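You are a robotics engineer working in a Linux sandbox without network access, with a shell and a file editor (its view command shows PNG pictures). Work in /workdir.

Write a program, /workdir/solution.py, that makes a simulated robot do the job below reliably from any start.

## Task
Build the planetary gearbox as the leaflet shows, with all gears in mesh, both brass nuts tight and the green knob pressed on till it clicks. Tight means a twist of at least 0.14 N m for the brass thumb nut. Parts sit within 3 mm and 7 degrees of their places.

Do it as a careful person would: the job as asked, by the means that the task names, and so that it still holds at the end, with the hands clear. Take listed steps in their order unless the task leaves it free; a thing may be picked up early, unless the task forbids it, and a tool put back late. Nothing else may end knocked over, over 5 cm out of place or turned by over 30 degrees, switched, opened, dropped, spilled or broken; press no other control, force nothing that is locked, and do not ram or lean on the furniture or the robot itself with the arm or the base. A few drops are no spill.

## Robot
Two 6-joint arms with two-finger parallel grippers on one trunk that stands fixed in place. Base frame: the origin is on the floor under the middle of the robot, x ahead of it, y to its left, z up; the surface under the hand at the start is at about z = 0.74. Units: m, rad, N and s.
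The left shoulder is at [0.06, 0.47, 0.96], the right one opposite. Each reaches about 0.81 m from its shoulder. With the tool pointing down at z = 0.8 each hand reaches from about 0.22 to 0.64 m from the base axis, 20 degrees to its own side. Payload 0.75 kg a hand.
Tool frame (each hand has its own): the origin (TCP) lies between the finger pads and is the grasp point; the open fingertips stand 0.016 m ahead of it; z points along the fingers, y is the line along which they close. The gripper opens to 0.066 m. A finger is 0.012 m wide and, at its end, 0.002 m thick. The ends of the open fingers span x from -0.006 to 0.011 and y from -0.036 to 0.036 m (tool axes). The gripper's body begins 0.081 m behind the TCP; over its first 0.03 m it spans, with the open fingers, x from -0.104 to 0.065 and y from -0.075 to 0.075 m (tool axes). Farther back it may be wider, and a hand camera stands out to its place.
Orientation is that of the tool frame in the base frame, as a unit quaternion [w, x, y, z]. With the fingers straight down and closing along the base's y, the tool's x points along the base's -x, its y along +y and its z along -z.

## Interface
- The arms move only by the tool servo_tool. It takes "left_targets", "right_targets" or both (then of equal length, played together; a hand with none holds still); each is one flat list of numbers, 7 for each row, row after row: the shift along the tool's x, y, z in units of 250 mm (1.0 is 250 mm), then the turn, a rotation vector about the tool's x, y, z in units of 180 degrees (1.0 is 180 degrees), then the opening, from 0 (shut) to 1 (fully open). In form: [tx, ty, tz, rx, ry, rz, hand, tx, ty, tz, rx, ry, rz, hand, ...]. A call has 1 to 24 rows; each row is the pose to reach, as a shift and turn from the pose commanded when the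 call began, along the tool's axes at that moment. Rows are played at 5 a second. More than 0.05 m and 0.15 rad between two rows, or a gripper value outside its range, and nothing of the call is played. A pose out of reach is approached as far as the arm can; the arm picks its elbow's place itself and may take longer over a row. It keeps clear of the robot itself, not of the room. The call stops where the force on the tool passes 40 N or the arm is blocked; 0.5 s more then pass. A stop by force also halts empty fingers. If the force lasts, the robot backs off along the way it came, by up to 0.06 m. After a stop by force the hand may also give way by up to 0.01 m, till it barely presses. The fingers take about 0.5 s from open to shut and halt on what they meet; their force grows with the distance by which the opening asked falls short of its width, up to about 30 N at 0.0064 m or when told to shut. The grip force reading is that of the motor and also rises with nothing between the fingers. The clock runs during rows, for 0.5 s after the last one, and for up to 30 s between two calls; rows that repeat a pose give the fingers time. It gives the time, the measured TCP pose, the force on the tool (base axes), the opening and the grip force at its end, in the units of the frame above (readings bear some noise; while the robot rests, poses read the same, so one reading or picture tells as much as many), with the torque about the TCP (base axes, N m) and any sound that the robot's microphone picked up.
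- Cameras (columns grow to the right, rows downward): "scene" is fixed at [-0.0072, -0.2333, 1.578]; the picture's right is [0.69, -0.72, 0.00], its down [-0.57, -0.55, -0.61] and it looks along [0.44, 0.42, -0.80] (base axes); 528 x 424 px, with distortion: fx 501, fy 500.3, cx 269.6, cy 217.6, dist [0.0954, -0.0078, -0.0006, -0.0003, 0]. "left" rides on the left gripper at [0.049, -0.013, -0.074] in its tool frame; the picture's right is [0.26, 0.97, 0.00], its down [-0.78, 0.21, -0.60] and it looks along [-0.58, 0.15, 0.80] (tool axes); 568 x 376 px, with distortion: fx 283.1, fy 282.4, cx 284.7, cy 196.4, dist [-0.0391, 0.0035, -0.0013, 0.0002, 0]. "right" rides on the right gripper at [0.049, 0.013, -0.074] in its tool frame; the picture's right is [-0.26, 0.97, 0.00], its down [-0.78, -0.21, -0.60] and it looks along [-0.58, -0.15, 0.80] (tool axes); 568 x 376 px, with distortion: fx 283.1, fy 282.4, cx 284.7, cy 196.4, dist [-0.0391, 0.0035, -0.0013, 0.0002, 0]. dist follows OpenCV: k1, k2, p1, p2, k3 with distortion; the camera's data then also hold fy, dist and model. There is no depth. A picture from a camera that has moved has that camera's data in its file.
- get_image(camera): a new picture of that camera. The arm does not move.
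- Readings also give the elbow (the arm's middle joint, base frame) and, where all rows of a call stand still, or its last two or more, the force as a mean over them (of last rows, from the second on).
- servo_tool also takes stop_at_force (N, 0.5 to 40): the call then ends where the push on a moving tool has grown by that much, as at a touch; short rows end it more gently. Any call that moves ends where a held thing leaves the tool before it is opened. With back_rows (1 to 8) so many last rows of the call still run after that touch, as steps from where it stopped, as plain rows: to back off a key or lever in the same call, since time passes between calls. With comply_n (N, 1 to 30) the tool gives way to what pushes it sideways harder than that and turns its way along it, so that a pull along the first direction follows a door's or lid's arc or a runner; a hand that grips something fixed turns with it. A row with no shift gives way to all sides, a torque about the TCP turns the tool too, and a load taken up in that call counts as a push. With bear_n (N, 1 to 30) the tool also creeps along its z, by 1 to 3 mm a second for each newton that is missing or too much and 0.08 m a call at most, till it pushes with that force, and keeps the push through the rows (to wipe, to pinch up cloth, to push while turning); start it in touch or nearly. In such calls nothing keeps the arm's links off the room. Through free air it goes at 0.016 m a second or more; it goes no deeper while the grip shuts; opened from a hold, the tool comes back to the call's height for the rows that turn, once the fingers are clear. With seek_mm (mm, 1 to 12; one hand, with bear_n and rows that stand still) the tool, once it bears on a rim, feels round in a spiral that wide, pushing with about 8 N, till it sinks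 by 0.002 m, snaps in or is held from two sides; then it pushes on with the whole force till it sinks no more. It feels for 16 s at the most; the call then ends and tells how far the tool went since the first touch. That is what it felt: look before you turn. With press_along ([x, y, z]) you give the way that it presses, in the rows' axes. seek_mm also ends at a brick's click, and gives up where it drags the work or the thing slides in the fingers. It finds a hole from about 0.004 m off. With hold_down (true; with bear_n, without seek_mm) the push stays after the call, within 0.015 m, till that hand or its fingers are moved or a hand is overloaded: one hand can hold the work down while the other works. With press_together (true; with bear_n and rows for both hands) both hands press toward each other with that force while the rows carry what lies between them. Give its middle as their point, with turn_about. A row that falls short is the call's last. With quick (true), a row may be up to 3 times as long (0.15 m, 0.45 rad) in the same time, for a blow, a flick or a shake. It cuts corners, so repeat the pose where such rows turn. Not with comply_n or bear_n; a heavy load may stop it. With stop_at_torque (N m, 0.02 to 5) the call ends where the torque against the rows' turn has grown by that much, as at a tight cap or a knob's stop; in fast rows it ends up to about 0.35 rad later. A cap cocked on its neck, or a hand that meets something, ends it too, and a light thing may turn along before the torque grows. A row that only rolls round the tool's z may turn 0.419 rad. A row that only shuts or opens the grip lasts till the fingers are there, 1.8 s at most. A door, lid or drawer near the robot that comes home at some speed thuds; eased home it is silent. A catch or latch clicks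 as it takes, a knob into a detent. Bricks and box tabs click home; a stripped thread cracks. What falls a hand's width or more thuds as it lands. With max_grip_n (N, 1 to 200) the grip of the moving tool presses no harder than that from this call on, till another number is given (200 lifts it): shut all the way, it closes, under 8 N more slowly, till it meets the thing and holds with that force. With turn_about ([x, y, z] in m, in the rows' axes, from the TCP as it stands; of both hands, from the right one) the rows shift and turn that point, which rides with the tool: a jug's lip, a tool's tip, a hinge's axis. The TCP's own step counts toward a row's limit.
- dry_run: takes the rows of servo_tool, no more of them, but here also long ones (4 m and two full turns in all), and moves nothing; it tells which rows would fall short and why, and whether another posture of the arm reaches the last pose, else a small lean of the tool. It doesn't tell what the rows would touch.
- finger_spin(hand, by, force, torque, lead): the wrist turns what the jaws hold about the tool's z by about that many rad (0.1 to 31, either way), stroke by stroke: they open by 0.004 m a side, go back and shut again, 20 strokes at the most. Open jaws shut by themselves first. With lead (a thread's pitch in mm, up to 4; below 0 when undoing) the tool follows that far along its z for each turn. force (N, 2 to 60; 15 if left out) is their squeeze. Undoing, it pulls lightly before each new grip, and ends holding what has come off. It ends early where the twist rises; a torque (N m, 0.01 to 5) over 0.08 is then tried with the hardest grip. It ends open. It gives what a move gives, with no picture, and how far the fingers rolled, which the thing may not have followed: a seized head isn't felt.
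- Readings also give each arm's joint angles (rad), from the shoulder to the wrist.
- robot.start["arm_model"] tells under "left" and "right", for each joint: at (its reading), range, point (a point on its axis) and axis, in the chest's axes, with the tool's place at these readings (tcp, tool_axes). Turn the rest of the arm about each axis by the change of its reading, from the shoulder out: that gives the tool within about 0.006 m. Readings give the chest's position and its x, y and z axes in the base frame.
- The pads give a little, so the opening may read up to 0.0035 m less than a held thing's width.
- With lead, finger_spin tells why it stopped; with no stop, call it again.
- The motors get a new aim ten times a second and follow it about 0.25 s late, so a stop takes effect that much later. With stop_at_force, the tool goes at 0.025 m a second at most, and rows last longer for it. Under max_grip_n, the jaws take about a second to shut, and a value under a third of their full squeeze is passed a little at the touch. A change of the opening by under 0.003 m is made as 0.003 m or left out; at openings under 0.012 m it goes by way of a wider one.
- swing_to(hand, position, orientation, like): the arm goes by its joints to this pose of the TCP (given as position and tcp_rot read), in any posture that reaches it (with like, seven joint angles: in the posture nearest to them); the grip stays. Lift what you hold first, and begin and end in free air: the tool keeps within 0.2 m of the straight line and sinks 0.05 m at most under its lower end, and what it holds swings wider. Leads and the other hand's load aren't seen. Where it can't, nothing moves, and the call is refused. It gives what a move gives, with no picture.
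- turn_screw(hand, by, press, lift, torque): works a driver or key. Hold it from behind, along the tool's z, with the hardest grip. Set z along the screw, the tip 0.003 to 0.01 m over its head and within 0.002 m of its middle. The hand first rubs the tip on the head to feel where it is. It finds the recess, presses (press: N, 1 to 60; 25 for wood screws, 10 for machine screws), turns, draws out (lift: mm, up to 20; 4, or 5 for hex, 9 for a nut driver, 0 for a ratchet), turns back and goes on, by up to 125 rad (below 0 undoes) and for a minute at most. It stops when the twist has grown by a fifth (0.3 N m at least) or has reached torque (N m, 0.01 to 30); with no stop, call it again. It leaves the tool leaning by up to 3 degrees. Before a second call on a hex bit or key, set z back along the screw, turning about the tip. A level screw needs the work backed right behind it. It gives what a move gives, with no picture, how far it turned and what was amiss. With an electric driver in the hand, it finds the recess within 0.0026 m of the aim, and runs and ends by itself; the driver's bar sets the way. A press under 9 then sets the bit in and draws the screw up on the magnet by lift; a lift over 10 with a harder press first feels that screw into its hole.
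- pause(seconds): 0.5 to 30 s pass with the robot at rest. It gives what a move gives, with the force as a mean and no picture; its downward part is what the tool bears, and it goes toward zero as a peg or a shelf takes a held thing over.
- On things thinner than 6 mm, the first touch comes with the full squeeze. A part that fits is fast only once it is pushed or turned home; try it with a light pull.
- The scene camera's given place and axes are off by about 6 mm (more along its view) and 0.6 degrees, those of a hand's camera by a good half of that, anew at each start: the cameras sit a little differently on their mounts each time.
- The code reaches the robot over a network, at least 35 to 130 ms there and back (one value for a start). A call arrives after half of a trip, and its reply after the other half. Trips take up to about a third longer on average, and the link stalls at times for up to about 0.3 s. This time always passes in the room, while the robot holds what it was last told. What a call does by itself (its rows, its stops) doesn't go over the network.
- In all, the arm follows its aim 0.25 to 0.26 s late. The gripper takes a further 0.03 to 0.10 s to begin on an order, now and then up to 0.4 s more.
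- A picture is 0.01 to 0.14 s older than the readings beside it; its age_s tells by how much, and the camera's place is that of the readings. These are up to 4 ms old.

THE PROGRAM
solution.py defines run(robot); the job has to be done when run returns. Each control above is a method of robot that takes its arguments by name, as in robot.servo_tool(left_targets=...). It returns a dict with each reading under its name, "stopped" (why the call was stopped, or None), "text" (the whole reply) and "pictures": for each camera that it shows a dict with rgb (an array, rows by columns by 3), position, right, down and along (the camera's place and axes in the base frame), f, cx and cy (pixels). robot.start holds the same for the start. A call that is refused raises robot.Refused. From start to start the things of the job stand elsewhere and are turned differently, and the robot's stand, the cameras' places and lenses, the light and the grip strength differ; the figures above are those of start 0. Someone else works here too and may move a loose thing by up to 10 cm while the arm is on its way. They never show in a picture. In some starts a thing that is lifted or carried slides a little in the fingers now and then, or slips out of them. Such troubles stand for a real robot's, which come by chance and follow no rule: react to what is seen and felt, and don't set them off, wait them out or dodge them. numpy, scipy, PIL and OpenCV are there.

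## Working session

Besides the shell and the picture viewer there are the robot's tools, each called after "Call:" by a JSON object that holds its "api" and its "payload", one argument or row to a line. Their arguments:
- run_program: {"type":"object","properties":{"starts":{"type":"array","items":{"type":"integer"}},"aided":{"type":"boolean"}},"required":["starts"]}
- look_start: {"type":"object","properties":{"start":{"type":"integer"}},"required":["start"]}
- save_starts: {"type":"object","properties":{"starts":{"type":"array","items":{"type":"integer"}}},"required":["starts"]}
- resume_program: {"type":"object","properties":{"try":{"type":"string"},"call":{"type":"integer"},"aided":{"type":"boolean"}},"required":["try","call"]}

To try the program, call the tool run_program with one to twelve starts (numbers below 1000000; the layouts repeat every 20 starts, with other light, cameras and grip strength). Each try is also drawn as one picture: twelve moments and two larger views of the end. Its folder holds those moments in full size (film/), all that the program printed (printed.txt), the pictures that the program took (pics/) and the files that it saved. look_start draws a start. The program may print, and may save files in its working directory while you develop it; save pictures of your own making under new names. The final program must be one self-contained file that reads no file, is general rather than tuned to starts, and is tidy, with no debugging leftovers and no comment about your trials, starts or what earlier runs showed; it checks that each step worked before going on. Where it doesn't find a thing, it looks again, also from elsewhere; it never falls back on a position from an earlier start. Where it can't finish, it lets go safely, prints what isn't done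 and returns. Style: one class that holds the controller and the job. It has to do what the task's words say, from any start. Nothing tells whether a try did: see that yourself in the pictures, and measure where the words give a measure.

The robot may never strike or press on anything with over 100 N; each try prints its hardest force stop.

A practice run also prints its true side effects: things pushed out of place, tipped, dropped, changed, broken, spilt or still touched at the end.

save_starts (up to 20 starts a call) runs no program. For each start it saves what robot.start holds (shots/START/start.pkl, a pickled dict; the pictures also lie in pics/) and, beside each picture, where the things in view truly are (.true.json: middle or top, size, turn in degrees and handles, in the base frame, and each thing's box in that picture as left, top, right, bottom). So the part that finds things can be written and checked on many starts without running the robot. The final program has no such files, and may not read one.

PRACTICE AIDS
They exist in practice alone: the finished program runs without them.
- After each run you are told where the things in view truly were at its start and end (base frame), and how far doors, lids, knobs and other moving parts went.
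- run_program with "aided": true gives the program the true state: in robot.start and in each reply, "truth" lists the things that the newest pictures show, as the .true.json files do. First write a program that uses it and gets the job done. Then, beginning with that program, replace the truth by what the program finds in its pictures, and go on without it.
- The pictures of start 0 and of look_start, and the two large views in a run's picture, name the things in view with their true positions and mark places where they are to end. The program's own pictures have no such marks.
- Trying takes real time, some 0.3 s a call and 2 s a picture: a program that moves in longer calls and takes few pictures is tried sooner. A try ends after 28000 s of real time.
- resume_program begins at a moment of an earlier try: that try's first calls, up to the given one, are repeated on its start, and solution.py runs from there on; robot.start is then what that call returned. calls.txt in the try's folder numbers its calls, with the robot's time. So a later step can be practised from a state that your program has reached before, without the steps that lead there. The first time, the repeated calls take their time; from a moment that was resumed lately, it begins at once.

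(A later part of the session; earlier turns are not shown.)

```bash
cd /workdir; cat src/h_look.py src/i_find.py src/i_plan.py src/j_nuts.py
```

```text
    # ------------------------------------------------------------ looking

    def picture(self, arm):
        view = make_view(self.listen(self.robot.get_image(camera=arm.name))["pictures"][arm.name])
        view.arm, view.opening, view.gain = arm, arm.opening, arm.gain
        view.pose = self.hand(arm) @ arm.mount
        view.fingers = finger_planes(arm.mount, arm.opening)
        #~ VIEWS.append(view)
        return view

    def scene(self):
        return [self.board] + self.known()

    def in_sight(self, view, body, farthest=420):
        points = carry(inv(view.pose) @ body.pose, body.shape.sparse)
        return ((points[:, 2] > 20) & (points[:, 2] < farthest) & inside(view, project(view, points))).mean() > 0.1

    def match(self, view):
        """Fits the camera and the known parts to a picture; notes how well each part agrees."""
        arm = view.arm
        bodies = [part for part in self.known() if self.in_sight(view, part)]
        scene, scores = self.scene(), {}
        for _ in range(2):
            slopes = np.vstack([adjoint(arm.mount) @ self.hand_slopes(arm)] + [self.part_slopes(b) for b in bodies])
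            spread = slopes @ self.spread @ slopes.T
            free, view.pose = [view] + bodies, self.hand(arm) @ arm.mount
            before = [thing.pose for thing in free]
            blur = max([np.sqrt(np.trace(spread[:3, :3])) / 150 + np.sqrt(np.trace(spread[3:6, 3:6]))]
                       + [np.sqrt(np.trace(spread[k:k + 3, k:k + 3])) / np.linalg.norm(b.pose[:3, 3] - view.pose[:3, 3])
                          for k, b in zip(range(6, 999, 6), bodies)]) * view.focal[0]
            reaches = (12, 6, 3) if blur > 4 else (6, 3)
            noise = block_diag(np.zeros((6, 6)), *(sighting_doubt(view, body) for body in bodies))
            pull, info, sets = fit([view], [self.board] + bodies, scene, free, spread + noise, reaches)
            scores.update({id(e.body): (agreement(e), len(e.uv)) for e in sets})
            for thing, where in zip(free, before):
                thing.pose = where
            good = [b for b in bodies if scores.get(id(b), (1, 0))[0] > 0.17]
            if len(good) == len(bodies):
                break
            bodies = good
        self.absorb(slopes, pull, np.linalg.solve(np.eye(len(pull)) + info @ noise, info))
        view.pose, view.sets, view.scores = self.hand(arm) @ arm.mount, sets, scores
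        return view

    def look(self, arm):
        return self.match(self.picture(arm))

    def balance(self, view):
        """Takes the camera's colour cast from the bare board."""
        uv = np.stack(np.meshgrid(*(np.arange(10, n, 16) for n in view.size)), -1).reshape(-1, 2)
        _, _, paint, light = cast(view, rays(view, uv), self.scene())
        bare = (paint == list(PAINTS).index("wood")) & (light > 0.9)
        if bare.sum() > 30:
            view.gain = np.median(view.image[uv[bare, 1], uv[bare, 0]], 0) / PAINTS["wood"]

    def find_board(self):
        """Finds the board roughly in the fixed camera's picture, which sets the work frame."""
        view = make_view(self.robot.get_image(camera="scene")["pictures"]["scene"])
        in_base, middle = view.pose, shift(500, 50, 752)
        view.pose, scene = inv(middle) @ in_base, self.scene()
        sets = [expected_edges(view, body, scene, 200) for body in scene]
        offsets = np.stack(np.meshgrid(np.arange(-180, 181, 3), np.arange(-210, 211, 3), [0]), -1).reshape(-1, 3)
        view.pose = shift(*-offsets[sweep(sets, offsets, 1.2).argmax()]) @ view.pose
        self.balance(view)
        spread = np.diag([8, 8, 8, 0.015, 0.015, 0.015]) ** 2
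        sets = fit([view], scene, scene, [view], spread, (5, 3))[2]
        found = in_base @ inv(view.pose)
        middle = shift(*found[:2, 3], 752) @ turn(z=heading(found))
        for arm in self.arms:
            arm.shoulder = inv(middle) @ shift(*arm.origin)
        #~ say("board", middle[:3, 3], heading(found), found[2, 3], [round(agreement(e), 2) for e in sets]); view.sets = sets; VIEWS.append(view)
        return view

    def viewpoint(self, arm, point, distance, shun=()):
        """The handiest pose from which a hand's camera sees a point, and its cost.

        It keeps away from the directions to shun.
        """
        turns = (about(2, np.arange(0, 360, 10) * DEG)[:, None] @ DOWN
                 @ about(1, np.arange(-40, 41, 8) * DEG)).reshape(-1, 4, 4)
        spot = np.array([49 - 0.45 * distance, 0, 0.89 * distance - 90])
        hands = shift(*point) @ turns @ shift(*-spot)
        q = self.joints(arm, hands)
        sight = unit(point - (hands @ arm.mount)[:, :3, 3])
        cost = strain(q) + 3 * (1 + sight[:, 2]) + 0.12 * np.abs(q - arm.q).max(1)
        for direction in shun:
            cost += 1.5 * np.exp(-((sight - direction) ** 2).sum(1) / 0.12)
        k = np.flatnonzero(np.isfinite(cost))
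        cost[k] += np.clip(12 - clearance(hands[k], np.vstack(hand_skin(WIDE)), fenced(self.terrain(), 10)), 0, 99)
        return hands[cost.argmin()], cost.min()

    def calibrate(self, arm):
        """Finds the camera's place in the hand from the fingers, and the arm's from the board."""
        given = make_view(self.robot.start["pictures"][arm.name]).pose
        start = self.robot.start
        w, x, y, z = start[arm.name + "_tcp_rot"]
        tool = pose(Rotation.from_quat([x, y, z, w]).as_matrix(), 1000 * np.array(start[arm.name + "_position"]))
        arm.mount, arm.gain = inv(tool @ TIP) @ given, np.ones(3)
        self.travel(arm, self.viewpoint(arm, (0, 40 * arm.side, 0), 270)[0], 22)
        views = []
        for opening in (22, 36, 50, WIDE):
            self.set_opening(arm, opening)
            views.append(self.picture(arm))
        arm.mount = fit_mount(views, arm.mount)
        view = views[-1]
        view.fingers = finger_planes(arm.mount, view.opening)
        guess, scene, trials = self.hand(arm) @ arm.mount, self.scene(), []
        view.pose = guess
        self.balance(view)
        for roll in (-5, -2, 2, 5):
            view.pose = guess @ turn(z=roll * DEG)
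            slide = best_slide([expected_edges(view, body, scene, 200) for body in scene], 60, 3)
            view.pose = view.pose @ turn(slide[1] / view.focal[1], -slide[0] / view.focal[0])
            for reaches, most in (((12, 6), 6), ((4,), 4)):
                sets = fit([view], scene, scene, [view], np.diag([most] * 3 + [most / 150] * 3) ** 2, reaches, 200)[2]
            trials.append((sum(agreement(e) * len(e.uv) for e in sets), view.pose))
        view.pose = max(trials, key=lambda trial: trial[0])[1]
        self.balance(view)
        arm.gain = view.gain
        for _ in range(2):
            self.learn(adjoint(arm.mount) @ self.hand_slopes(arm), gap(self.hand(arm) @ arm.mount, view.pose),
                       np.repeat([3, 0.015], 3))
        #~ say("calib", arm.name, [round(t[0]) for t in trials], gap(guess, view.pose) * [1, 1, 1, 57, 57, 57], arm.mount[:3, 3], arm.gain)
        return self.match(view)

    def survey(self, arm, distance=235):
        """Pictures of an arm's own half of the table, from above."""
        views = []
        for x, y in ((-130, 30), (-130, 180), (-130, 330), (10, 340), (10, 190), (-50, 260), (-50, 110)):
            self.travel(arm, self.viewpoint(arm, (x, y * arm.side, 0), distance)[0], WIDE)
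            views.append(self.look(arm))
        return views


    # ------------------------------------------------------------ finding

    def rest(self, part):
        """If a part lies about level on the board or the table, takes it to lie just so."""
        shape, where = self.shapes[part.kind], part.pose
        lying = part.kind == "axle" and abs(where[2, 2]) < 0.4
        axis = unit(where[:3, 2] * [1, 1, 0]) if lying else np.sign(where[2, 2]) * UP
        middle = carry(where, shape.middle)
        level = shift(*middle) @ turn(*np.cross(where[:3, 2], axis)) @ shift(*-middle) @ where
        afloat = hold_on(shape, level, narrowed(np.minimum(self.ground, 0), 2))
        if where[:3, 2] @ axis > np.cos(9 * DEG) and abs(afloat) < 3:
            self.pin(part, lifted(level, -afloat), (0.2, 99, 99, 9, 0.01, 9) if lying else (99, 99, 0.1, 0.002, 0.002, 9))

    def settle_on(self, part, score, where):
        self.put(part, where, (1.5, 1.5, 1.5, 0.08, 0.08, 0.08))
        self.rest(part)
        part.score = score

    def views_of(self, points, distance):
        """Pictures of these points, each from another side."""
        views, shun = [], []
        arm = min(self.arms, key=lambda arm: self.viewpoint(arm, points[0], distance)[1] + 0.3 * arm.parked)
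        for point in points:
            where, cost = self.viewpoint(arm, point, distance, shun)
            if cost < 20:
                self.travel(arm, where, WIDE)
                views.append(self.look(arm))
                shun.append(unit(point - views[-1].pose[:3, 3]))
        return views

    def candidates(self, part, views, count, near=None):
        """Fits of a part at the likeliest places that these pictures show, the best first."""
        for view in views:
            if view.bare is None:
                read_floor(view, self.board)
        others = [other for other in self.known() if other is not part]
        found = clues(part.kind, views, others, self.ground)
        if near is not None:
            found = [clue for clue in found if 6 < np.hypot(*(clue[1:3] - near[:2])) < 45]
            found = [(1, *near[:2], cue) for cue in range(len(CUES[part.kind][1]))] + found
        fits = [best_pose(part.kind, self.shapes, clue, views, [self.board] + others, self.terrain(without=part))
                for clue in found[:count]]
        return sorted((found for found in fits if not self.phantom(part, found[1])), key=lambda found: -found[0])

    def phantom(self, part, where):
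        """Tells if the fingers have twice shut on nothing where a part seems to lie."""
        middle = carry(where, part.shape.middle)
        return sum(kind == part.kind and np.linalg.norm(spot - middle) < 10 for kind, spot in self.phantoms) > 1

    def inspect(self, part):
        """Takes a close look at where a part is thought to be, and fits it anew; tells if it is there."""
        spot = carry(part.pose, part.shape.middle)
        self.loosen(part, (1, 1, 1, 0.05, 0.05, 0.05))
        views = self.views_of([spot] * 2, 135 + part.shape.hi[1])
        others = [other for other in self.scene() if other is not part]
        guesses = [part.pose]
        if part is self.next_part() and np.hypot(*(self.home(part)[:2, 3] - spot[:2])) < 15:
            guesses.append(self.home(part))
        fits = [trial(part.kind, self.shapes, where, views, others, (1, 1, 1, 0.03, 0.03, 0.03), (4, 2.5))
                for where in guesses]
        fits += self.candidates(part, views, 2 + (part.kind == "axle"), spot)
        score, where = max(fits, key=lambda found: found[0])
        #~ old = part.pose; part.pose = where; say("  inspect", part.kind, np.array([f[0] for f in fits]), err(self, part)); part.pose = old
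        if score < PLAUSIBLE or self.phantom(part, where):
            self.forget(part)
            return False
        self.settle_on(part, score, where)
        return True

    def wider_views(self, part, thorough):
        """Ever wider sets of pictures in which to look for a part."""
        if thorough and part.last is not None:
            around = [np.r_[np.minimum(part.last[:2] + offset, (90, 999)), 0] for offset in spun(box(-45, 45, -45, 45), 0.8)]
            yield self.views_of(around, 250)
        yield self.overview
        for distance in (235, 190) * thorough:
            self.overview = [view for arm in self.arms for view in self.survey(arm, distance)]
            yield self.overview

    def locate(self, part, thorough=True):
        """Makes sure of where a part lies, and searches for it if it is not there; tells if it was found."""
        if part.pose is not None and self.inspect(part):
            return True
        last = part.last
        for views in self.wider_views(part, thorough):
            for score, where in self.candidates(part, views, 8 if part.kind == "axle" else 4)[:3]:
                if score > 0.5 * PLAUSIBLE:
                    self.settle_on(part, score, where)
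                    if self.inspect(part):
                        return True
        part.last = last
        return False

    def find(self, part):
        if not self.locate(part):
            raise RuntimeError(f"the {part.kind} is nowhere to be seen")

    def take_stock(self):
        """Calibrates both arms, surveys the table and finds all the parts."""
        for arm in self.arms:
            self.swing(arm, self.parking(arm))
            arm.parked = True
        self.find_board()
        self.overview = [view for arm in self.arms[::-1] for view in [self.calibrate(arm)] + self.survey(arm)]
        for kind in CUES:
            parts = [part for part in self.parts if part.kind == kind]
            fits = self.candidates(parts[0], self.overview, len(parts) + (6 if kind == "axle" else 1))
            for part, (score, where) in zip(parts, fits):
                if score > 0.5 * PLAUSIBLE:
                    self.settle_on(part, score, where)
                    #~ say("found", kind, score, err(self, part))
        for part in self.parts:
            if part.score < 1.1 * PLAUSIBLE:
                self.locate(part, thorough=False)

    # ------------------------------------------------------------ planning

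    def obstacles(self, part):
        height = self.terrain(without=part)
        return [fenced(height, radius) for radius in (1, 4, 9)]

    def hand_costs(self, arm, hands, opening, maps):
        """What speaks against these hand poses: strained joints, tight room, a low camera."""
        costs = np.full(len(hands), np.inf)
        k = np.flatnonzero(hands[:, 2, 2] < -STEEPEST)
        costs[k] = (strain(self.joints(arm, hands[k])) + 0.5 * strain(self.joints(arm, lifted(hands[k], 25)))
                    + 1.2 * (1 + hands[k, 2, 2]) + 3 * hands[k, 2, 1] ** 2
                    + 0.8 * (1 + hands[k, 2, :3] @ arm.mount[:3, 2]))
        tips, rest = hand_skin(opening)
        for points, height, least, enough in ((tips, maps[0], 0, 2.5), (rest, maps[1], 3, 14),
                                              (tips, maps[1], -np.inf, 0), (rest, maps[2], -np.inf, 3)):
            k = np.flatnonzero(np.isfinite(costs))
            room = clearance(hands[k], points, height)
            lack = np.clip((enough - room) / (enough - least if least > -np.inf else 4), 0, 1)
            costs[k] += np.where(room < least, np.inf, lack ** 2)
        return costs

    def grip_costs(self, arm, poses, same, grips, play, maps):
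        """For each pose of a part and each grip, the least cost and the number of its likeness."""
        costs = np.full((len(poses), len(same), len(grips.hands)), np.inf)
        frames = poses[:, None] @ same
        rise = frames[:, :, 2, :3] @ grips.hands[:, :3, 1:3].transpose(2, 1, 0)[:, None]
        level = np.abs(rise[0]) < np.abs(rise[0]).min(1, keepdims=True) + (0.6 if len(poses) == 1 else 0.05)
        for width in np.unique(grips.widths):
            i, j, k = np.nonzero((rise[1] < -STEEPEST) & level & (grips.widths == width))
            costs[i, j, k] = self.hand_costs(arm, frames[i, j] @ grips.hands[k], min(WIDE, width + play), maps)
        return costs.min(1) + grips.costs, costs.argmin(1)

    def free_places(self, part):
        """Poses in which a part could be set down on clear spots of the board."""
        shape = self.shapes[part.kind]
        taken = np.abs(self.terrain(without=part)) > 0.5
        room = cv2.distanceTransform((~taken).astype(np.uint8), cv2.DIST_L2, 5)
        room[:, GROUND_X > 90] = 0
        need = np.hypot(*shape.cloud[:, :2].T).max() + (14 if part.kind in ("axle", "sun") else 7)
        spots = []
        while room.max() > need and len(spots) < 24:
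            row, column = np.unravel_index(room.argmax(), room.shape)
            spots.append(shift(GROUND_X[column], GROUND_Y[row]))
            cv2.circle(room, (int(column), int(row)), 42, 0, -1)
        return (np.reshape(spots, (-1, 1, 4, 4)) @ resting_turns(part.kind, shape)).reshape(-1, 4, 4)

    def plan(self, part, goals, regrip=True):
        """The first leg of the cheapest way to take a part to one of the goals, maybe by new grips.

        It tells the arm, the hand's pose in the part, the width, and where to take the part.
        """
        shape, maps, grips = self.shapes[part.kind], self.obstacles(part), self.grips[part.kind]
        same, here = likenesses(part.kind, shape), likenesses(part.kind, shape, part.pose)
        if part.arm:
            mine = Record(hands=inv(part.grip)[None], widths=np.array([part.width]), costs=np.zeros(1))
            starts = [(part.arm, mine, np.zeros(1), np.eye(4)[None])]
        else:
            picks = [self.grip_costs(arm, part.pose[None], here, grips, PICK_PLAY, maps) for arm in self.arms]
            starts = [(arm, grips, costs[0], here[which[0]]) for arm, (costs, which) in zip(self.arms, picks)]

        def best_leg(poses, onward, final):
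            legs = []
            for arm, held, costs, frames in starts:
                usable = np.flatnonzero(np.isfinite(costs))
                if len(usable) and len(poses):
                    some = Record(**{name: value[usable] for name, value in vars(held).items()})
                    ends, which = self.grip_costs(arm, poses, same, some, PLACE_PLAY, maps)
                    total = costs[usable] + ends + onward[:, None]
                    i, k = np.unravel_index(total.argmin(), total.shape)
                    legs.append(Record(cost=total[i, k], arm=arm, hand=frames[usable[k]] @ some.hands[k], final=final,
                                       width=some.widths[k], goal=i, place=poses[i], likeness=same[which[i, k]]))
            return min(legs, key=lambda leg: leg.cost, default=Record(cost=np.inf))

        leg = best_leg(goals, np.zeros(len(goals)), True)
        if regrip and leg.cost > REGRIP + 2:
            places = self.free_places(part)
            ends = np.array([self.grip_costs(arm, goals, same, grips, PLACE_PLAY, maps)[0].min(0) for arm in self.arms])
            stops = np.array([self.grip_costs(arm, places, same, grips, PICK_PLAY, maps)[0] for arm in self.arms])
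            for _ in range(3 * bool(len(places))):
                onward = (stops + ends[:, None]).min((0, 2)) + REGRIP
                ends = np.minimum(ends, (stops + onward[:, None]).min(1))
            if len(places):
                leg = min(leg, best_leg(lifted(places, 1), onward, False), key=lambda leg: leg.cost)
        return leg if np.isfinite(leg.cost) else None

    # ------------------------------------------------------------ screwing and pressing

    def easy_run(self, arm, hands, maps, least_bend):
        """The longest unbroken run of these hand poses that an arm can follow with ease."""
        q = self.joints(arm, hands)
        smooth = np.r_[True, np.abs(np.diff(q, axis=0)).max(1) < 0.3]
        easy = (self.hand_costs(arm, hands, NUT_GAP, maps) < 2.4) & smooth & (q[:, 2] > least_bend)
        ends = np.flatnonzero(np.r_[True, ~easy, True])
        k = np.diff(ends).argmax()
        return hands[ends[k]:ends[k + 1] - 1]

    def stroke_round(self, nut):
        """The arm with the longest clockwise stroke round a nut, and its hand poses about the origin.

        A leaning hand needs the whole arm to move, which goes smoothly only with the elbow well bent.
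        """
        centre, maps, strokes = shift(*self.home(nut)[:3, 3]), self.obstacles(nut), []
        for arm in self.arms:
            for lean in np.r_[0, 15:46:5, -45:-14:5] * DEG:
                #~ if FORCE_LEAN and abs(lean / DEG) < FORCE_LEAN: continue
                hands = (shift(z=6.5 + 4 * abs(np.sin(lean))) @ about(2, -np.arange(110) * NOTCH)
                         @ DOWN @ turn(y=lean) @ shift(z=2))
                run = inv(centre) @ self.easy_run(arm, centre @ hands, maps, 0.8 if lean else 0)[:46]
                strokes.append((len(run) - 6 * abs(lean), arm, run))
        return max(strokes, key=lambda stroke: stroke[0])[1:]

    def straddle(self, arm, nut, hand):
        """Sets the open fingers round a nut, unless they stand there already; hand is from the nut."""
        def target():
            return shift(*nut.pose[:3, 3]) @ hand

        self.jostle()
        off = gap(target(), self.hand(arm))
        if np.linalg.norm(off[:3]) > 6 or np.linalg.norm(off[3:]) > 0.1:
            self.glide(arm, backed(self.hand(arm), 22), 5)
            self.travel(arm, backed(target(), 22), NUT_GAP)
        if not self.sees(arm, nut, 0.2):
            raise RuntimeError("the nut is not on its stud")
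        off = self.hand(arm)[:3, 3] - target()[:3, 3]
        if np.hypot(*off[:2]) > 1.8 or not -1.5 < off[2] < 2.2:
            self.reach_down(arm, target)

    def stroke(self, arm, nut, hands, **options):
        """Grips a nut, turns it along these hand poses, lets go and turns back; tells if the torque stopped it."""
        self.straddle(arm, nut, hands[0])
        self.shut(arm)
        if abs(arm.opening - 19.4) > 2:
            self.set_opening(arm, NUT_GAP)
            raise RuntimeError("the fingers did not close on the nut")
        centre, start = carry(nut.pose, (0, 0, 8)), self.hand(arm)
        to_wrist = unit(carry(arm.shoulder @ forward(arm.q + arm.zeros), (0, 0, -WRIST)) - centre)
        axis = to_wrist if to_wrist[2] > np.cos(3 * DEG) else UP
        path = np.array([shift(*centre) @ turn(*-k * NOTCH * axis) @ shift(*-centre) @ start for k in range(len(hands))])
        stopped = self.drive(arm, self.joints(arm, path[1:]), free=False, **options)
        k = np.argmin([np.linalg.norm(gap(hand, self.hand(arm))[3:]) for hand in path])
        off = self.hand(arm)[:3, 3] - path[k, :3, 3]
        #~ say("  stroke", k * 6, (stopped or "")[-75:-60], arm.opening, arm.twist, off.round(1), nut.left, gap(self.home(nut), nut.pose)[2], nut_truth(self, nut))
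        self.set_opening(arm, NUT_GAP, 2)
        if np.hypot(*off[:2]) < 3:
            self.drive(arm, self.joints(arm, path[k::-1]))
        height, advance = gap(self.home(nut), nut.pose)[2], PITCH * k * NOTCH / (2 * np.pi)
        nut.left = max(nut.left, height + 0.8 if height > 2 else 0) - advance
        nut.pose = lifted(nut.pose, -np.clip(height, 0, advance))
        self.loosen(nut, (0, 0, 0.1 + 0.4 * advance, 0, 0, 0))
        return "torque" in (stopped or "")

    def screw_down(self, nut):
        """Runs a nut down its stud and pulls it up till the pads slip, which takes more than the twist asked for.

        An upright hand feels the twist. A leaning one cannot, beside the friction of its joints;
        it goes by the nut's height and gives it more turns than its thread holds.
        """
        arm, hands = self.stroke_round(nut)
        upright = tilt(hands[0] @ DOWN) < 0.01
        #~ say("== screw", arm.name, len(hands) * 6 - 6, lean(hands[0]))
        self.travel(arm, backed(shift(*nut.pose[:3, 3]) @ hands[0], 22), NUT_GAP)
        for _ in range(int(12 * 60 / (len(hands) - 1)) + 6):
            if nut.left <= 0:
                break
            if not upright:
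                self.stroke(arm, nut, hands)
            elif self.stroke(arm, nut, hands, stop_at_torque=SNUG):
                self.stroke(arm, nut, hands[:7])
                if self.stroke(arm, nut, hands[:7], stop_at_torque=TIGHT):
                    nut.left = 0
        for _ in range(3 * upright):
            self.stroke(arm, nut, hands[:7])
        self.glide(arm, backed(self.hand(arm), 30), 5)
        if nut.left > 0:
            raise RuntimeError("the nut does not go down")

    def press_on(self, arm):
        """Presses the held knob down ever harder, till it clicks; the shoulder presses, the rest stays put."""
        start = arm.q.copy()
        for _ in range(12):
            if self.clicked or self.pressure(arm) > 28:
                break
            arm.fine = arm.fine + np.where(np.arange(6) == 1, 0.009, 0.4 * (start - arm.q))
            if self.finish(arm, [arm.fine], arm.q):
                break
            #~ say("  press", self.pressure(arm), self.clicked)
```

```bash
cd /workdir; cat dev/hooks.py dev/build.py dev/e_all.py dev/lg.sh dev/snap.py; cat src/c_kit.py src/e_kin.py src/e_land.py
```

```text
import pickle,time,traceback,base64,copy
np.set_printoptions(precision=2,suppress=True,linewidth=200)
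TRACE=[];VIEWS=[];SAID=[];SNAP=None;SNAPS=[];OFFLINE=False
def say(*a):
    line=f'[{len(TAPE.log)}] '+' '.join('%.2f'%x if isinstance(x,float) else str(x) for x in a); SAID.append(line)
    if OFFLINE: print(line)
def strip(r):
    r=dict(r); r['pictures']={c:{k:v for k,v in p.items() if k!='rgb'} for c,p in r.get('pictures',{}).items()}; return r
class Tape:
    def __init__(s,robot): s.r=robot; s.start=robot.start; s.Refused=robot.Refused; s.log=[]; s.truth=robot.start.get('truth')
    def __getattr__(s,name):
        def call(**k):
            try: r=getattr(s.r,name)(**k)
            except s.Refused as e:
                s.log.append((name,k,str(e))); say('REFUSED',name,str(e)[:300]); raise
            s.log.append((name,k,strip(r)))
            if r.get('truth'): s.truth=r['truth']
            return r
        return call
def snapshot(b,tag):
    say('SNAP',tag)
    d=dict(spread=b.spread.copy(),arms=[{k:copy.deepcopy(v) for k,v in vars(a).items() if k!='held'} for a in b.arms],
           parts=[{k:(v.name if k=='arm' and v else v.slot if k=='parent' and v else copy.deepcopy(v)) for k,v in vars(p).items() if k!='shape'} for p in [b.housing]+b.parts])
    SNAPS.append((len(TAPE.log),tag,d))
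def restore(b,d):
    b.spread=d['spread'].copy(); b.overview=[]; b.take_stock=lambda:None
    for a,x in zip(b.arms,d['arms']): vars(a).update(copy.deepcopy(x)); a.held=None
    for p,x in zip([b.housing]+b.parts,d['parts']):
        vars(p).update(copy.deepcopy(x))
        if p.parent: p.parent=([b.housing]+b.parts)[(p.parent-42)//6]
        if 'left' not in x: p.left=THREAD
        if 'done' not in x: p.done=bool(p.parent)
        if p.pose is not None: p.shape=shape_at(b.shapes,p.kind,p.pose)
        if p.arm: p.arm=[a for a in b.arms if a.name==p.arm][0]; p.arm.held=p
def run(robot):
    global TAPE,B
    TAPE=Tape(robot); t=time.process_time()
    try:
        B=GearboxBuilder(TAPE)
        if SNAP: restore(B,pickle.loads(base64.b64decode(SNAP)))
        experiment(B)
    except Exception: 
        say(traceback.format_exc()); print(traceback.format_exc()[-150:])
    print('calls',len(TAPE.log),'cpu',round(time.process_time()-t))
    if not OFFLINE:
        open('said.txt','w').write('\n'.join(SAID)+'\n')
        pickle.dump(dict(start=strip(robot.start),log=TAPE.log,trace=TRACE,snaps=SNAPS,snap=SNAP),open('tape.pkl','wb'))
NAME={'bearing':'bearing','carrier':'carrier','axle':'axle','planet':'planet gear','ring':'ring gear','sun':'sun','cover':'cover','nut':'nut','knob':'knob','housing':'housing'}
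def truths(kind,truth=None):
    T=truth or TAPE.truth or []; O=[t for t in list(T)+list(TAPE.start.get('truth') or []) if 'board' in t['name']]
    if not O: return []
    return [dict(t,at=1000*(np.array(t['centre'])-[*O[0]['centre'][:2],.752])) for t in T if NAME[kind] in t['name']]
def err(b,part):
    T=truths(part.kind)
    if not T: return ''
    m=carry(part.pose,b.shapes[part.kind].middle); t=min(T,key=lambda t:np.linalg.norm(t['at']-m))
    return f"err {(m-t['at']).round(1)} true {t['at'].round(0)} tilt {tilt(part.pose)/DEG:.0f}/{t['tilt']:.0f}"
def cheat(b,V):
    T=[]
    for l in [TAPE.start]+[l[2] for l in TAPE.log]:
        for t in l.get('truth') or []:
            if not any(u['name']==t['name'] and np.linalg.norm(np.subtract(u['centre'],t['centre']))<.004 for u in T): T.append(t)
    for kind in CUES:
        for p,t in zip([p for p in b.parts if p.kind==kind],truths(kind,T)):
            sc,w=best_pose(kind,b.shapes,(1,*t['at'][:2],int(kind=='axle' and 45<t['tilt']<135)),V,b.scene(),b.terrain())
            if kind in('ring','cover') and t['tilt']<3: w=shift(*t['at'][:2],t['at'][2]-b.shapes[kind].middle[2])@turn(z=(t['yaw']+90)*DEG)
            b.put(p,w,(1.5,1.5,1.5,.08,.08,.08)); b.rest(p); say(kind,sc,w[:3,3],tilt(p.pose)/DEG)
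def lean(h): return np.arctan2(h[2,0],-h[2,2])/DEG
FORCE_LEAN=0
def nut_truth(b,p):
    T=truths(p.kind)
    if not T: return ''
    t=min(T,key=lambda t:np.linalg.norm(t['at']-p.pose[:3,3])); return f"true {t['at'].round(0)} yaw {t['yaw']} tilt {t['tilt']}"
"""build.py final | build.py dev EXPERIMENT.py [snapshot.pkl]"""
import sys,glob,re,base64
src=''.join(open(f).read() for f in sorted(glob.glob('/workdir/src/[a-z]_*.py')))
if sys.argv[1]=='final':
    out=re.sub(r'(?m)^ *#~ .*\n','',src)
else:
    out=re.sub(r'(?m)^( *)#~ ',r'\1',src)+'\n\n'+open('/workdir/dev/hooks.py').read()+'\n'+open(sys.argv[2]).read()
    if len(sys.argv)>3: out+='\nSNAP=%r\n'%base64.b64encode(open(sys.argv[3],'rb').read())
open('/workdir/solution.py','w').write(out); compile(out,'solution.py','exec'); print(len(out.splitlines()),'lines')
def experiment(b): b.build()
#!/bin/bash
# compact log: lg.sh RUNGLOB [lines]
cat $(ls -d /workdir/runs/$1*|head -1)/said.txt | grep -v "reach\|sees\|  at\|  shut\|SNAP\|found\|calib\|board\|  grip" | awk '/   in /{n++; last=$0; next} {if(n)print n" steps; last:",last; n=0; print} END{if(n)print n" steps; last:",last}' | tr -s ' ' | cut -c1-170 | tail -${2:-70}
"""snap.py RUN CALL|TAG[:n] -> /tmp/snap.pkl (state after that call of the tape); prints the call to resume from"""
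from replay import *
def own(run,stop=None,quiet=True):
    d=glob.glob(f'/workdir/runs/{run}*')[0]; ns={}; exec(compile(open(d+'/solution.py').read(),d+'/solution.py','exec'),ns); return replay(run,None,stop,quiet,ns)
if __name__=='__main__':
    d=glob.glob(f'/workdir/runs/{sys.argv[1]}*')[0]; T=pickle.load(open(d+'/tape.pkl','rb'))
    offset=int(open(d+'/calls.txt').read().strip().split('\n')[-1].split()[0])-len(T['log'])
    if sys.argv[2].isdigit():
        ns=own(sys.argv[1],int(sys.argv[2])); ns['snapshot'](ns['B'],'x'); S=ns['SNAPS'][-1]
    else:
        tag,_,n=sys.argv[2].partition(':'); S=[s for s in T['snaps'] if s[1]==tag][int(n or 0)]
    pickle.dump(S[2],open('/tmp/snap.pkl','wb')); print(os.path.basename(d),'call',S[0]+offset)
# ---------------------------------------------------------------- the kit

TABLE = -12.0
PAINTS = {"table": (112, 113, 118), "finger": (32, 30, 29), "wood": (175, 160, 140),
          "label": (230, 220, 209), "black": (60, 58, 58), "grey": (135, 132, 131),
          "white": (208, 197, 186), "orange": (195, 103, 58), "teal": (52, 135, 130),
          "yellow": (178, 146, 40), "green": (72, 143, 70), "plate": (150, 144, 146),
          "brass": (170, 133, 58), "steel": (125, 120, 118)}
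COLOURS = np.array(list(PAINTS.values()), float)
MIRRORS = np.array([name in ("brass", "steel") for name in PAINTS])
SIDES = (-1, 1)
THIRDS = (0, 120 * DEG, 240 * DEG)
STUD, ORBIT = 62.0, 30.0


def ears(z0, z1, paint):
    return [(outline, z0, z1, paint, 0) for s in SIDES
            for outline in (disc(9.5, 0, s * STUD), box(-9, 9, *sorted((s * 50, s * STUD))))]


def board_layers():
    layers = [(box(-129.8, 129.8, -319.7, 319.7), TABLE, 0, "wood", 0),
              (box(-125, -111, -65, 65), -1, 0, "label", 0)]
    layers += [(box(*sorted((a * x0, a * 62.7)), *sorted((b * y0, b * 81.5))), 0, 5, "orange", 0)
               for a in SIDES for b in SIDES for x0, y0 in ((56, 59.1), (40.1, 75))]
    for x, y, radius, height in ((-100, 105, 9, 8), (-100, 145, 9, 8), (-100, 185, 9, 8),
                                 (-70, 255, 15, 9), (-35, -285, 12, 9)):
        layers += [(disc(radius, x, y), 0, height, "grey", 0), (disc(5.55, x, y), 0, height, None, 0)]
    return layers


def housing_layers():
    layers = [(box(-55.8, 55.8, -74.7, 74.7), 0, 6, "plate", 0)] + ears(6, 24, "black")
    for outer, inner, height in ((54, 47.25, 24), (38.9, 34.65, 14), (17.9, 13.4, 11)):
        layers += [(disc(outer), 6, height, "black", 0), (disc(inner), 6, height, None, 0),
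                   (disc(inner), 0, 6, "plate", 0)]
    return layers + [(disc(2.8, 0, s * STUD), 24, 54, "steel", 1) for s in SIDES]


def part_layers():
    gear = cogs(12, [(12.1, 2.1), (15, 1.2), (17.2, 0.6)])
    gaps = spun(cogs(36, [(43.3, 3.1), (45, 2.8), (48, 0.8)]), 5 * DEG)
    arms = [(spun(outline, a), 7, 17, "teal", 0)
            for a in THIRDS for outline in (box(0, 26, -8, 8), disc(9, ORBIT))]
    spokes = [(spun(box(-6, 6, -48, 48), a), 3, 9, "white", 0) for a in (0, 90 * DEG)]
    return {
        "bearing": [(disc(13), 0, 8, "steel", 0.4), (disc(12.2), 0, 8, "plate", 0),
                    (disc(11.1), 0, 8, "black", 0), (disc(7.15), 0, 8, "plate", 0),
                    (disc(5.4), 0, 8, None, 0)],
        "carrier": [(disc(5), 0, 7, "teal", 0.7), (disc(12), 7, 17, "teal", 0)] + arms
        + [(spun(disc(5.2, ORBIT), a), 9, 17, None, 0.7) for a in THIRDS]
        + [(disc(4.85), 9.5, 17, None, 0.7)],
        "axle": [(disc(5), 0, 24, "steel", 1)],
        "planet": [(gear, 0, 14, "orange", 0.4), (disc(5.2), 0, 14, None, 0.6)],
        "ring": [(disc(54.1), 0, 14, "grey", 0)] + ears(0, 14, "grey") + [(gaps, 0, 14, None, 0.3)]
        + [(disc(3.1, 0, s * STUD), 0, 14, None, 0.7) for s in SIDES],
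        "sun": [(disc(4.5), 0, 7, "yellow", 0.7), (gear, 7, 21, "yellow", 0.4),
                (disc(6), 21, 35.5, "yellow", 0.3), (disc(4), 35.5, 46, "yellow", 0.7)],
        "cover": [(disc(54), 0, 9, "white", 0), (disc(47), 0, 9, None, 0)] + ears(0, 9, "white") + spokes
        + [(disc(13.1), 2, 13, "white", 0.3), (disc(6.25), 2, 13, None, 0.7)]
        + [(disc(3.1, 0, s * STUD), 0, 9, None, 0.7) for s in SIDES],
        "nut": [(disc(6.9), 0, 4, "brass", 0.3), (disc(10.25), 4, 13, "brass", 0.7),
                (disc(3.1), 0, 13, None, 0.5)],
        "knob": [(disc(15.6), 0, 14, "green", 1.1), (disc(4), 0, 11, None, 0.5)],
        # A lying axle mirrors the table, and shows only as the image of the lamps in it.
        "streak": [(box(0, 1, -4, 4), 0, 24, "black", 0), (disc(1.4, 2.4), 1, 23, "label", 0)],
    }


# ---------------------------------------------------------------- the arm

UPPER, FOREARM, WRIST = np.array([59.55, 0.0, 300.0]), 300.0, 200.0
TIP = shift(2.3, 0, 16.7)
DOWN = turn(y=np.pi)
JOINT_LOW = np.array([-2.6, -1.2, 0.47, -2.2, 0.35, -2.9])
JOINT_HIGH = np.array([2.6, 1.14, 2.55, 2.2, 2.05, 2.9])
JOINT_EASE = np.array([0.2, 0.15, 0.42, 0.3, 0.4, 0.12])
FINE_JOINTS = np.array([False, True, False, True, True, True])


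def about(axis, angles):
    """A stack of poses that turn about one axis."""
    angles = np.asarray(angles, float)
    t = np.tile(np.eye(4), angles.shape + (1, 1))
    i, j = (axis + 1) % 3, (axis + 2) % 3
    t[..., i, i] = t[..., j, j] = np.cos(angles)
    t[..., j, i], t[..., i, j] = np.sin(angles), -np.sin(angles)
    return t


def forward(q):
    """The tool's pose from the shoulder, for joint angles in the right arm's sense."""
    q = np.moveaxis(np.asarray(q, float), -1, 0)
    return (about(2, q[0]) @ about(1, q[1]) @ shift(*UPPER) @ about(1, q[2]) @ shift(z=FOREARM)
            @ about(2, q[3]) @ about(1, q[4]) @ about(2, q[5]) @ shift(z=WRIST))


def backward(tool):
    """The joint angles for tool poses; beyond its reach the arm comes out stretched."""
    x, y, z = np.moveaxis(tool[..., :3, 3] - WRIST * tool[..., :3, 2], -1, 0)
    upper, kink = np.linalg.norm(UPPER), np.arctan2(UPPER[0], UPPER[2])
    d = np.clip(np.sqrt(x * x + y * y + z * z), 60, upper + FOREARM - 0.8)
    waist = np.arctan2(y, x)
    shoulder = (np.arctan2(np.hypot(x, y), z) - kink
                - np.arccos((upper ** 2 + d * d - FOREARM ** 2) / (2 * upper * d)))
    elbow = np.arccos((d * d - upper ** 2 - FOREARM ** 2) / (2 * upper * FOREARM)) + kink
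    m = about(1, -shoulder - elbow) @ about(2, -waist) @ tool
    return np.stack([waist, shoulder, elbow, np.arctan2(m[..., 1, 2], m[..., 0, 2]),
                     np.arccos(np.clip(m[..., 2, 2], -1, 1)),
                     np.arctan2(m[..., 2, 1], -m[..., 2, 0])], -1)


def jacobian(q):
    """The step of the hand, in its own axes, for each radian of each joint."""
    d = inv(forward(q) @ TIP) @ forward(q + 1e-5 * np.eye(6)) @ TIP
    return np.array([d[:, 0, 3], d[:, 1, 3], d[:, 2, 3], d[:, 2, 1], d[:, 0, 2], d[:, 1, 0]]) / 1e-5


def strain(q):
    """A cost for postures near the ends of the joints' ranges, infinite beyond them."""
    room = np.minimum(q - JOINT_LOW, JOINT_HIGH - q)
    return np.where(room.min(-1) < 0, np.inf, (np.clip(1 - room / JOINT_EASE, 0, 1) ** 2).sum(-1))


def straight(a, b, stride=12.0, twist=0.1):
    """Poses along the straight way from a to b, without a."""
    d = gap(a, b)
    count = int(max(np.linalg.norm(d[:3]) / stride, np.linalg.norm(d[3:]) / twist)) + 1
    return np.array([a @ step(d * k / count) for k in range(1, count + 1)])


def slack(q):
    """How far each joint's aim leads the joint when it moves down (row 0) or up (row 1) in angle."""
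    forearm = 3.6 * np.sin(q[1] + q[2])
    load = forearm + 6.6 * np.sin(q[1] + 0.2)
    return 1e-3 * np.array([[-2, -12 - 4.7 * load, -2 - 3 * forearm, -1, -2, -1],
                            [2, 8 - 1.8 * load, 5 - forearm, 1, 0, 1]])


def adjoint(t):
    """Takes a small step in the frame of a parent to the frame that has the pose t in it."""
    r = t[:3, :3].T
    return np.block([[r, r @ np.cross(np.eye(3), -t[:3, 3])], [np.zeros((3, 3)), r]])




# ---------------------------------------------------------------- the terrain

GROUND_X, GROUND_Y = np.arange(-340, 341), np.arange(-700, 701)
LEAFLET = 148


def ground_cell(points):
    column = np.clip((points[..., 0] - GROUND_X[0] + 0.5).astype(np.int32), 0, len(GROUND_X) - 1)
    row = np.clip((points[..., 1] - GROUND_Y[0] + 0.5).astype(np.int32), 0, len(GROUND_Y) - 1)
    return row * len(GROUND_X) + column


def bare_ground(board):
    """The heights of the table and the board."""
    return np.maximum(board.top.take(board.cell_of(*np.meshgrid(GROUND_X, GROUND_Y))), TABLE).astype(np.float32)


def widened(height, radius):
    return cv2.dilate(height, cv2.getStructuringElement(cv2.MORPH_ELLIPSE, (2 * radius + 1,) * 2))


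def narrowed(height, radius):
    return -widened(-height, radius)


def fenced(height, radius):
    """A terrain with a margin round everything, and with the leaflet that leans behind the board."""
    return widened(np.maximum(height, np.clip(1.75 * (GROUND_X - LEAFLET), TABLE, 265).astype(np.float32)), radius)


def clearance(poses, points, height):
    """For each pose, how far the lowest of these points stays above the terrain."""
    poses = poses.astype(np.float32)
    placed = points.astype(np.float32) @ poses[..., :3, :3].swapaxes(-1, -2) + poses[..., None, :3, 3]
    return (placed[..., 2] - height.take(ground_cell(placed))).min(-1)
```

```bash
cd /workdir; for s in 101 102 103 104 106 107 108 109; do ls runs/033_start$s | tr '\n' ' '; tail -1 runs/033_start$s/calls.txt | cut -c1-100; done; dev/lg.sh 033_start101 80
```

```text
calls.txt film film.png pics printed.txt said.txt solution.py tape.pkl 459 657.1 s get_image
calls.txt film film.png pics printed.txt said.txt solution.py tape.pkl 200 379.3 s servo_tool
calls.txt film film.png pics printed.txt said.txt solution.py tape.pkl 242 448.8 s servo_tool
calls.txt film film.png pics printed.txt solution.py 604 1103.1 s servo_tool
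calls.txt film film.png pics printed.txt said.txt solution.py tape.pkl 1363 2664.4 s servo_tool
calls.txt film film.png pics printed.txt solution.py 1014 1603.3 s get_image
calls.txt film film.png pics printed.txt said.txt solution.py tape.pkl 1213 2352.3 s servo_tool
calls.txt film film.png pics printed.txt solution.py 410 750.4 s servo_tool
[56] inspect bearing [0.72 0.76] err [ 0.3 -0.6 0.4] true [-41. 335. -8.] tilt 1/0
[56] == bearing left -45.00 4.28 True [ 0.19 -1.04 5.44]
[68] place 3.72 True [ 0.02 -0.1 9.96] -45.00
62 steps; last: [195] in [-0.63 1.25] 3.69 0.00 tilt 1.35 F 4.83 5
[199] left [ 0.69 -2.43 3.12 -0.05 0.33 -0. ] err [ 1.4 -2.1 3. ] true [-1. 1. 10.] tilt 0/0
[199] TROUBLE the bearing is not seen in its place
[205] inspect bearing [0.36 0.76 0.78] err [ 0.3 -0.1 2. ] true [-1. 1. 10.] tilt 3/0
[205] left [-0.14 0.33 2.15 2.43 -0.3 0. ] err [ 0.3 -0.1 2. ] true [-1. 1. 10.] tilt 3/0
[209] inspect carrier [0.57 0.59 0.59] err [12. 5.5 0.6] true [-127. 298. 8.] tilt 0/0
[209] == carrier left 35.00 1.60 True [15.57 0. 9.95]
[220] place 1.55 True [-0.48 0.76 8.34] 34.29
8 steps; last: [240] in [-0.4 0.46] 0.56 0.00 tilt 0.84 F -0.26 0
[244] left [ 0.14 -0.59 0.19 -0.89 -0.4 0. ] err [ 7.3 11.1 0.6] true [-1. -7. 15.] tilt 1/0
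[249] inspect axle [0.56 0.59 0.08] err [-0.2 -0. -0.7] true [-50. 120. 12.] tilt 1/0
[249] == axle left 35.00 0.58 True [-0.11 -1.43 14.95]
[263] place 0.39 True [-26.23 15.79 17.3 ] 35.37
8 steps; last: [284] in [-0.08 -0.5 ] -0.22 0.00 tilt 0.59 F 0.33 0
[288] left [ 0.25 -0.66 -1.25 -1.06 -1.04 -0. ] err [ 0.8 -0.1 -1.6] true [-27. 16. 28.] tilt 1/0
[292] inspect axle [0.45 0.44 0.26 0.18] err [ 0.5 -0.8 0.8] true [-154. 21. -7.] tilt 90/90
[292] == axle right -35.00 2.14 True [ 0. 0. 17.]
[295] TROUBLE the axle is not where it was
[300] inspect axle [0.48 0.47 0.27 0.25] err [ 0.6 -0.5 1.1] true [-154. 21. -7.] tilt 91/90
[300] == axle right -35.06 2.11 True [-2.02 0.36 15.57]
[314] place 1.21 True [ -0.79 -29.79 17.5 ] 54.88
64 steps; last: [445] in [ 0.94 -0.32] 7.07 0.03 tilt 1.75 F 3.45 5
[445] TROUBLE the axle does not go in
[447] TROUBLE there is no room to put the axle down
[449] TROUBLE there is no room to put the axle down
[451] TROUBLE there is no room to put the axle down
[453] TROUBLE there is no room to put the axle down
```

```bash
cd /workdir; free -m; nproc; df -h /workdir /tmp | cat; for s in 104 107 109; do echo == $s; cat runs/033_start$s/printed.txt | tail -5; tail -3 runs/033_start$s/calls.txt; done; ls -la --time-style=full-iso runs/033_start10*/calls.txt; dmesg 2>/dev/null | tail -5; cat /sys/fs/cgroup/memory.max /sys/fs/cgroup/memory.events /sys/fs/cgroup/memory.peak 2>/dev/null; du -sh runs
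```

```text
               total        used        free      shared  buff/cache   available
Mem:            3984         349        3665          13         188        3635
Swap:              0           0           0
2
Filesystem      Size  Used Avail Use% Mounted on
/dev/vda        252G  4.9G   77G   7% /
/dev/vda        252G  4.9G   77G   7% /
== 104
Trying again: the axle is not seen in its place.
Trying again: the axle is not seen in its place.
Trying again: the axle is nowhere to be seen.
Trying again: the axle is nowhere to be seen.
Trying again: the axle is nowhere to be seen.
602 1095.9 s servo_tool
603 1101.4 s servo_tool
604 1103.1 s servo_tool
== 107
Trying again: the bearing does not go in.
Trying again: the bearing does not go in.
Trying again: the bearing is not seen in its place.
Trying again: the axle is not seen in its place.
Trying again: the planet is not where it was.
1012 1600.0 s get_image
1013 1603.2 s servo_tool
1014 1603.3 s get_image
== 109
Trying again: the axle is not seen in its place.
Trying again: the axle is nowhere to be seen.
Trying again: the axle is nowhere to be seen.
408 743.5 s servo_tool
409 743.5 s get_image
410 750.4 s servo_tool
-rw-r--r-- 1 agent agent 10182 1970-01-01 00:00:00.000000000 +0000 runs/033_start101/calls.txt
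-rw-r--r-- 1 agent agent  4359 1970-01-01 00:00:00.000000000 +0000 runs/033_start102/calls.txt
-rw-r--r-- 1 agent agent  5313 1970-01-01 00:00:00.000000000 +0000 runs/033_start103/calls.txt
-rw-r--r-- 1 agent agent 13515 1970-01-01 00:00:00.000000000 +0000 runs/033_start104/calls.txt
-rw-r--r-- 1 agent agent 31888 1970-01-01 00:00:00.000000000 +0000 runs/033_start106/calls.txt
-rw-r--r-- 1 agent agent 23067 1970-01-01 00:00:00.000000000 +0000 runs/033_start107/calls.txt
-rw-r--r-- 1 agent agent 28192 1970-01-01 00:00:00.000000000 +0000 runs/033_start108/calls.txt
-rw-r--r-- 1 agent agent  9083 1970-01-01 00:00:00.000000000 +0000 runs/033_start109/calls.txt
2.4G	runs
```

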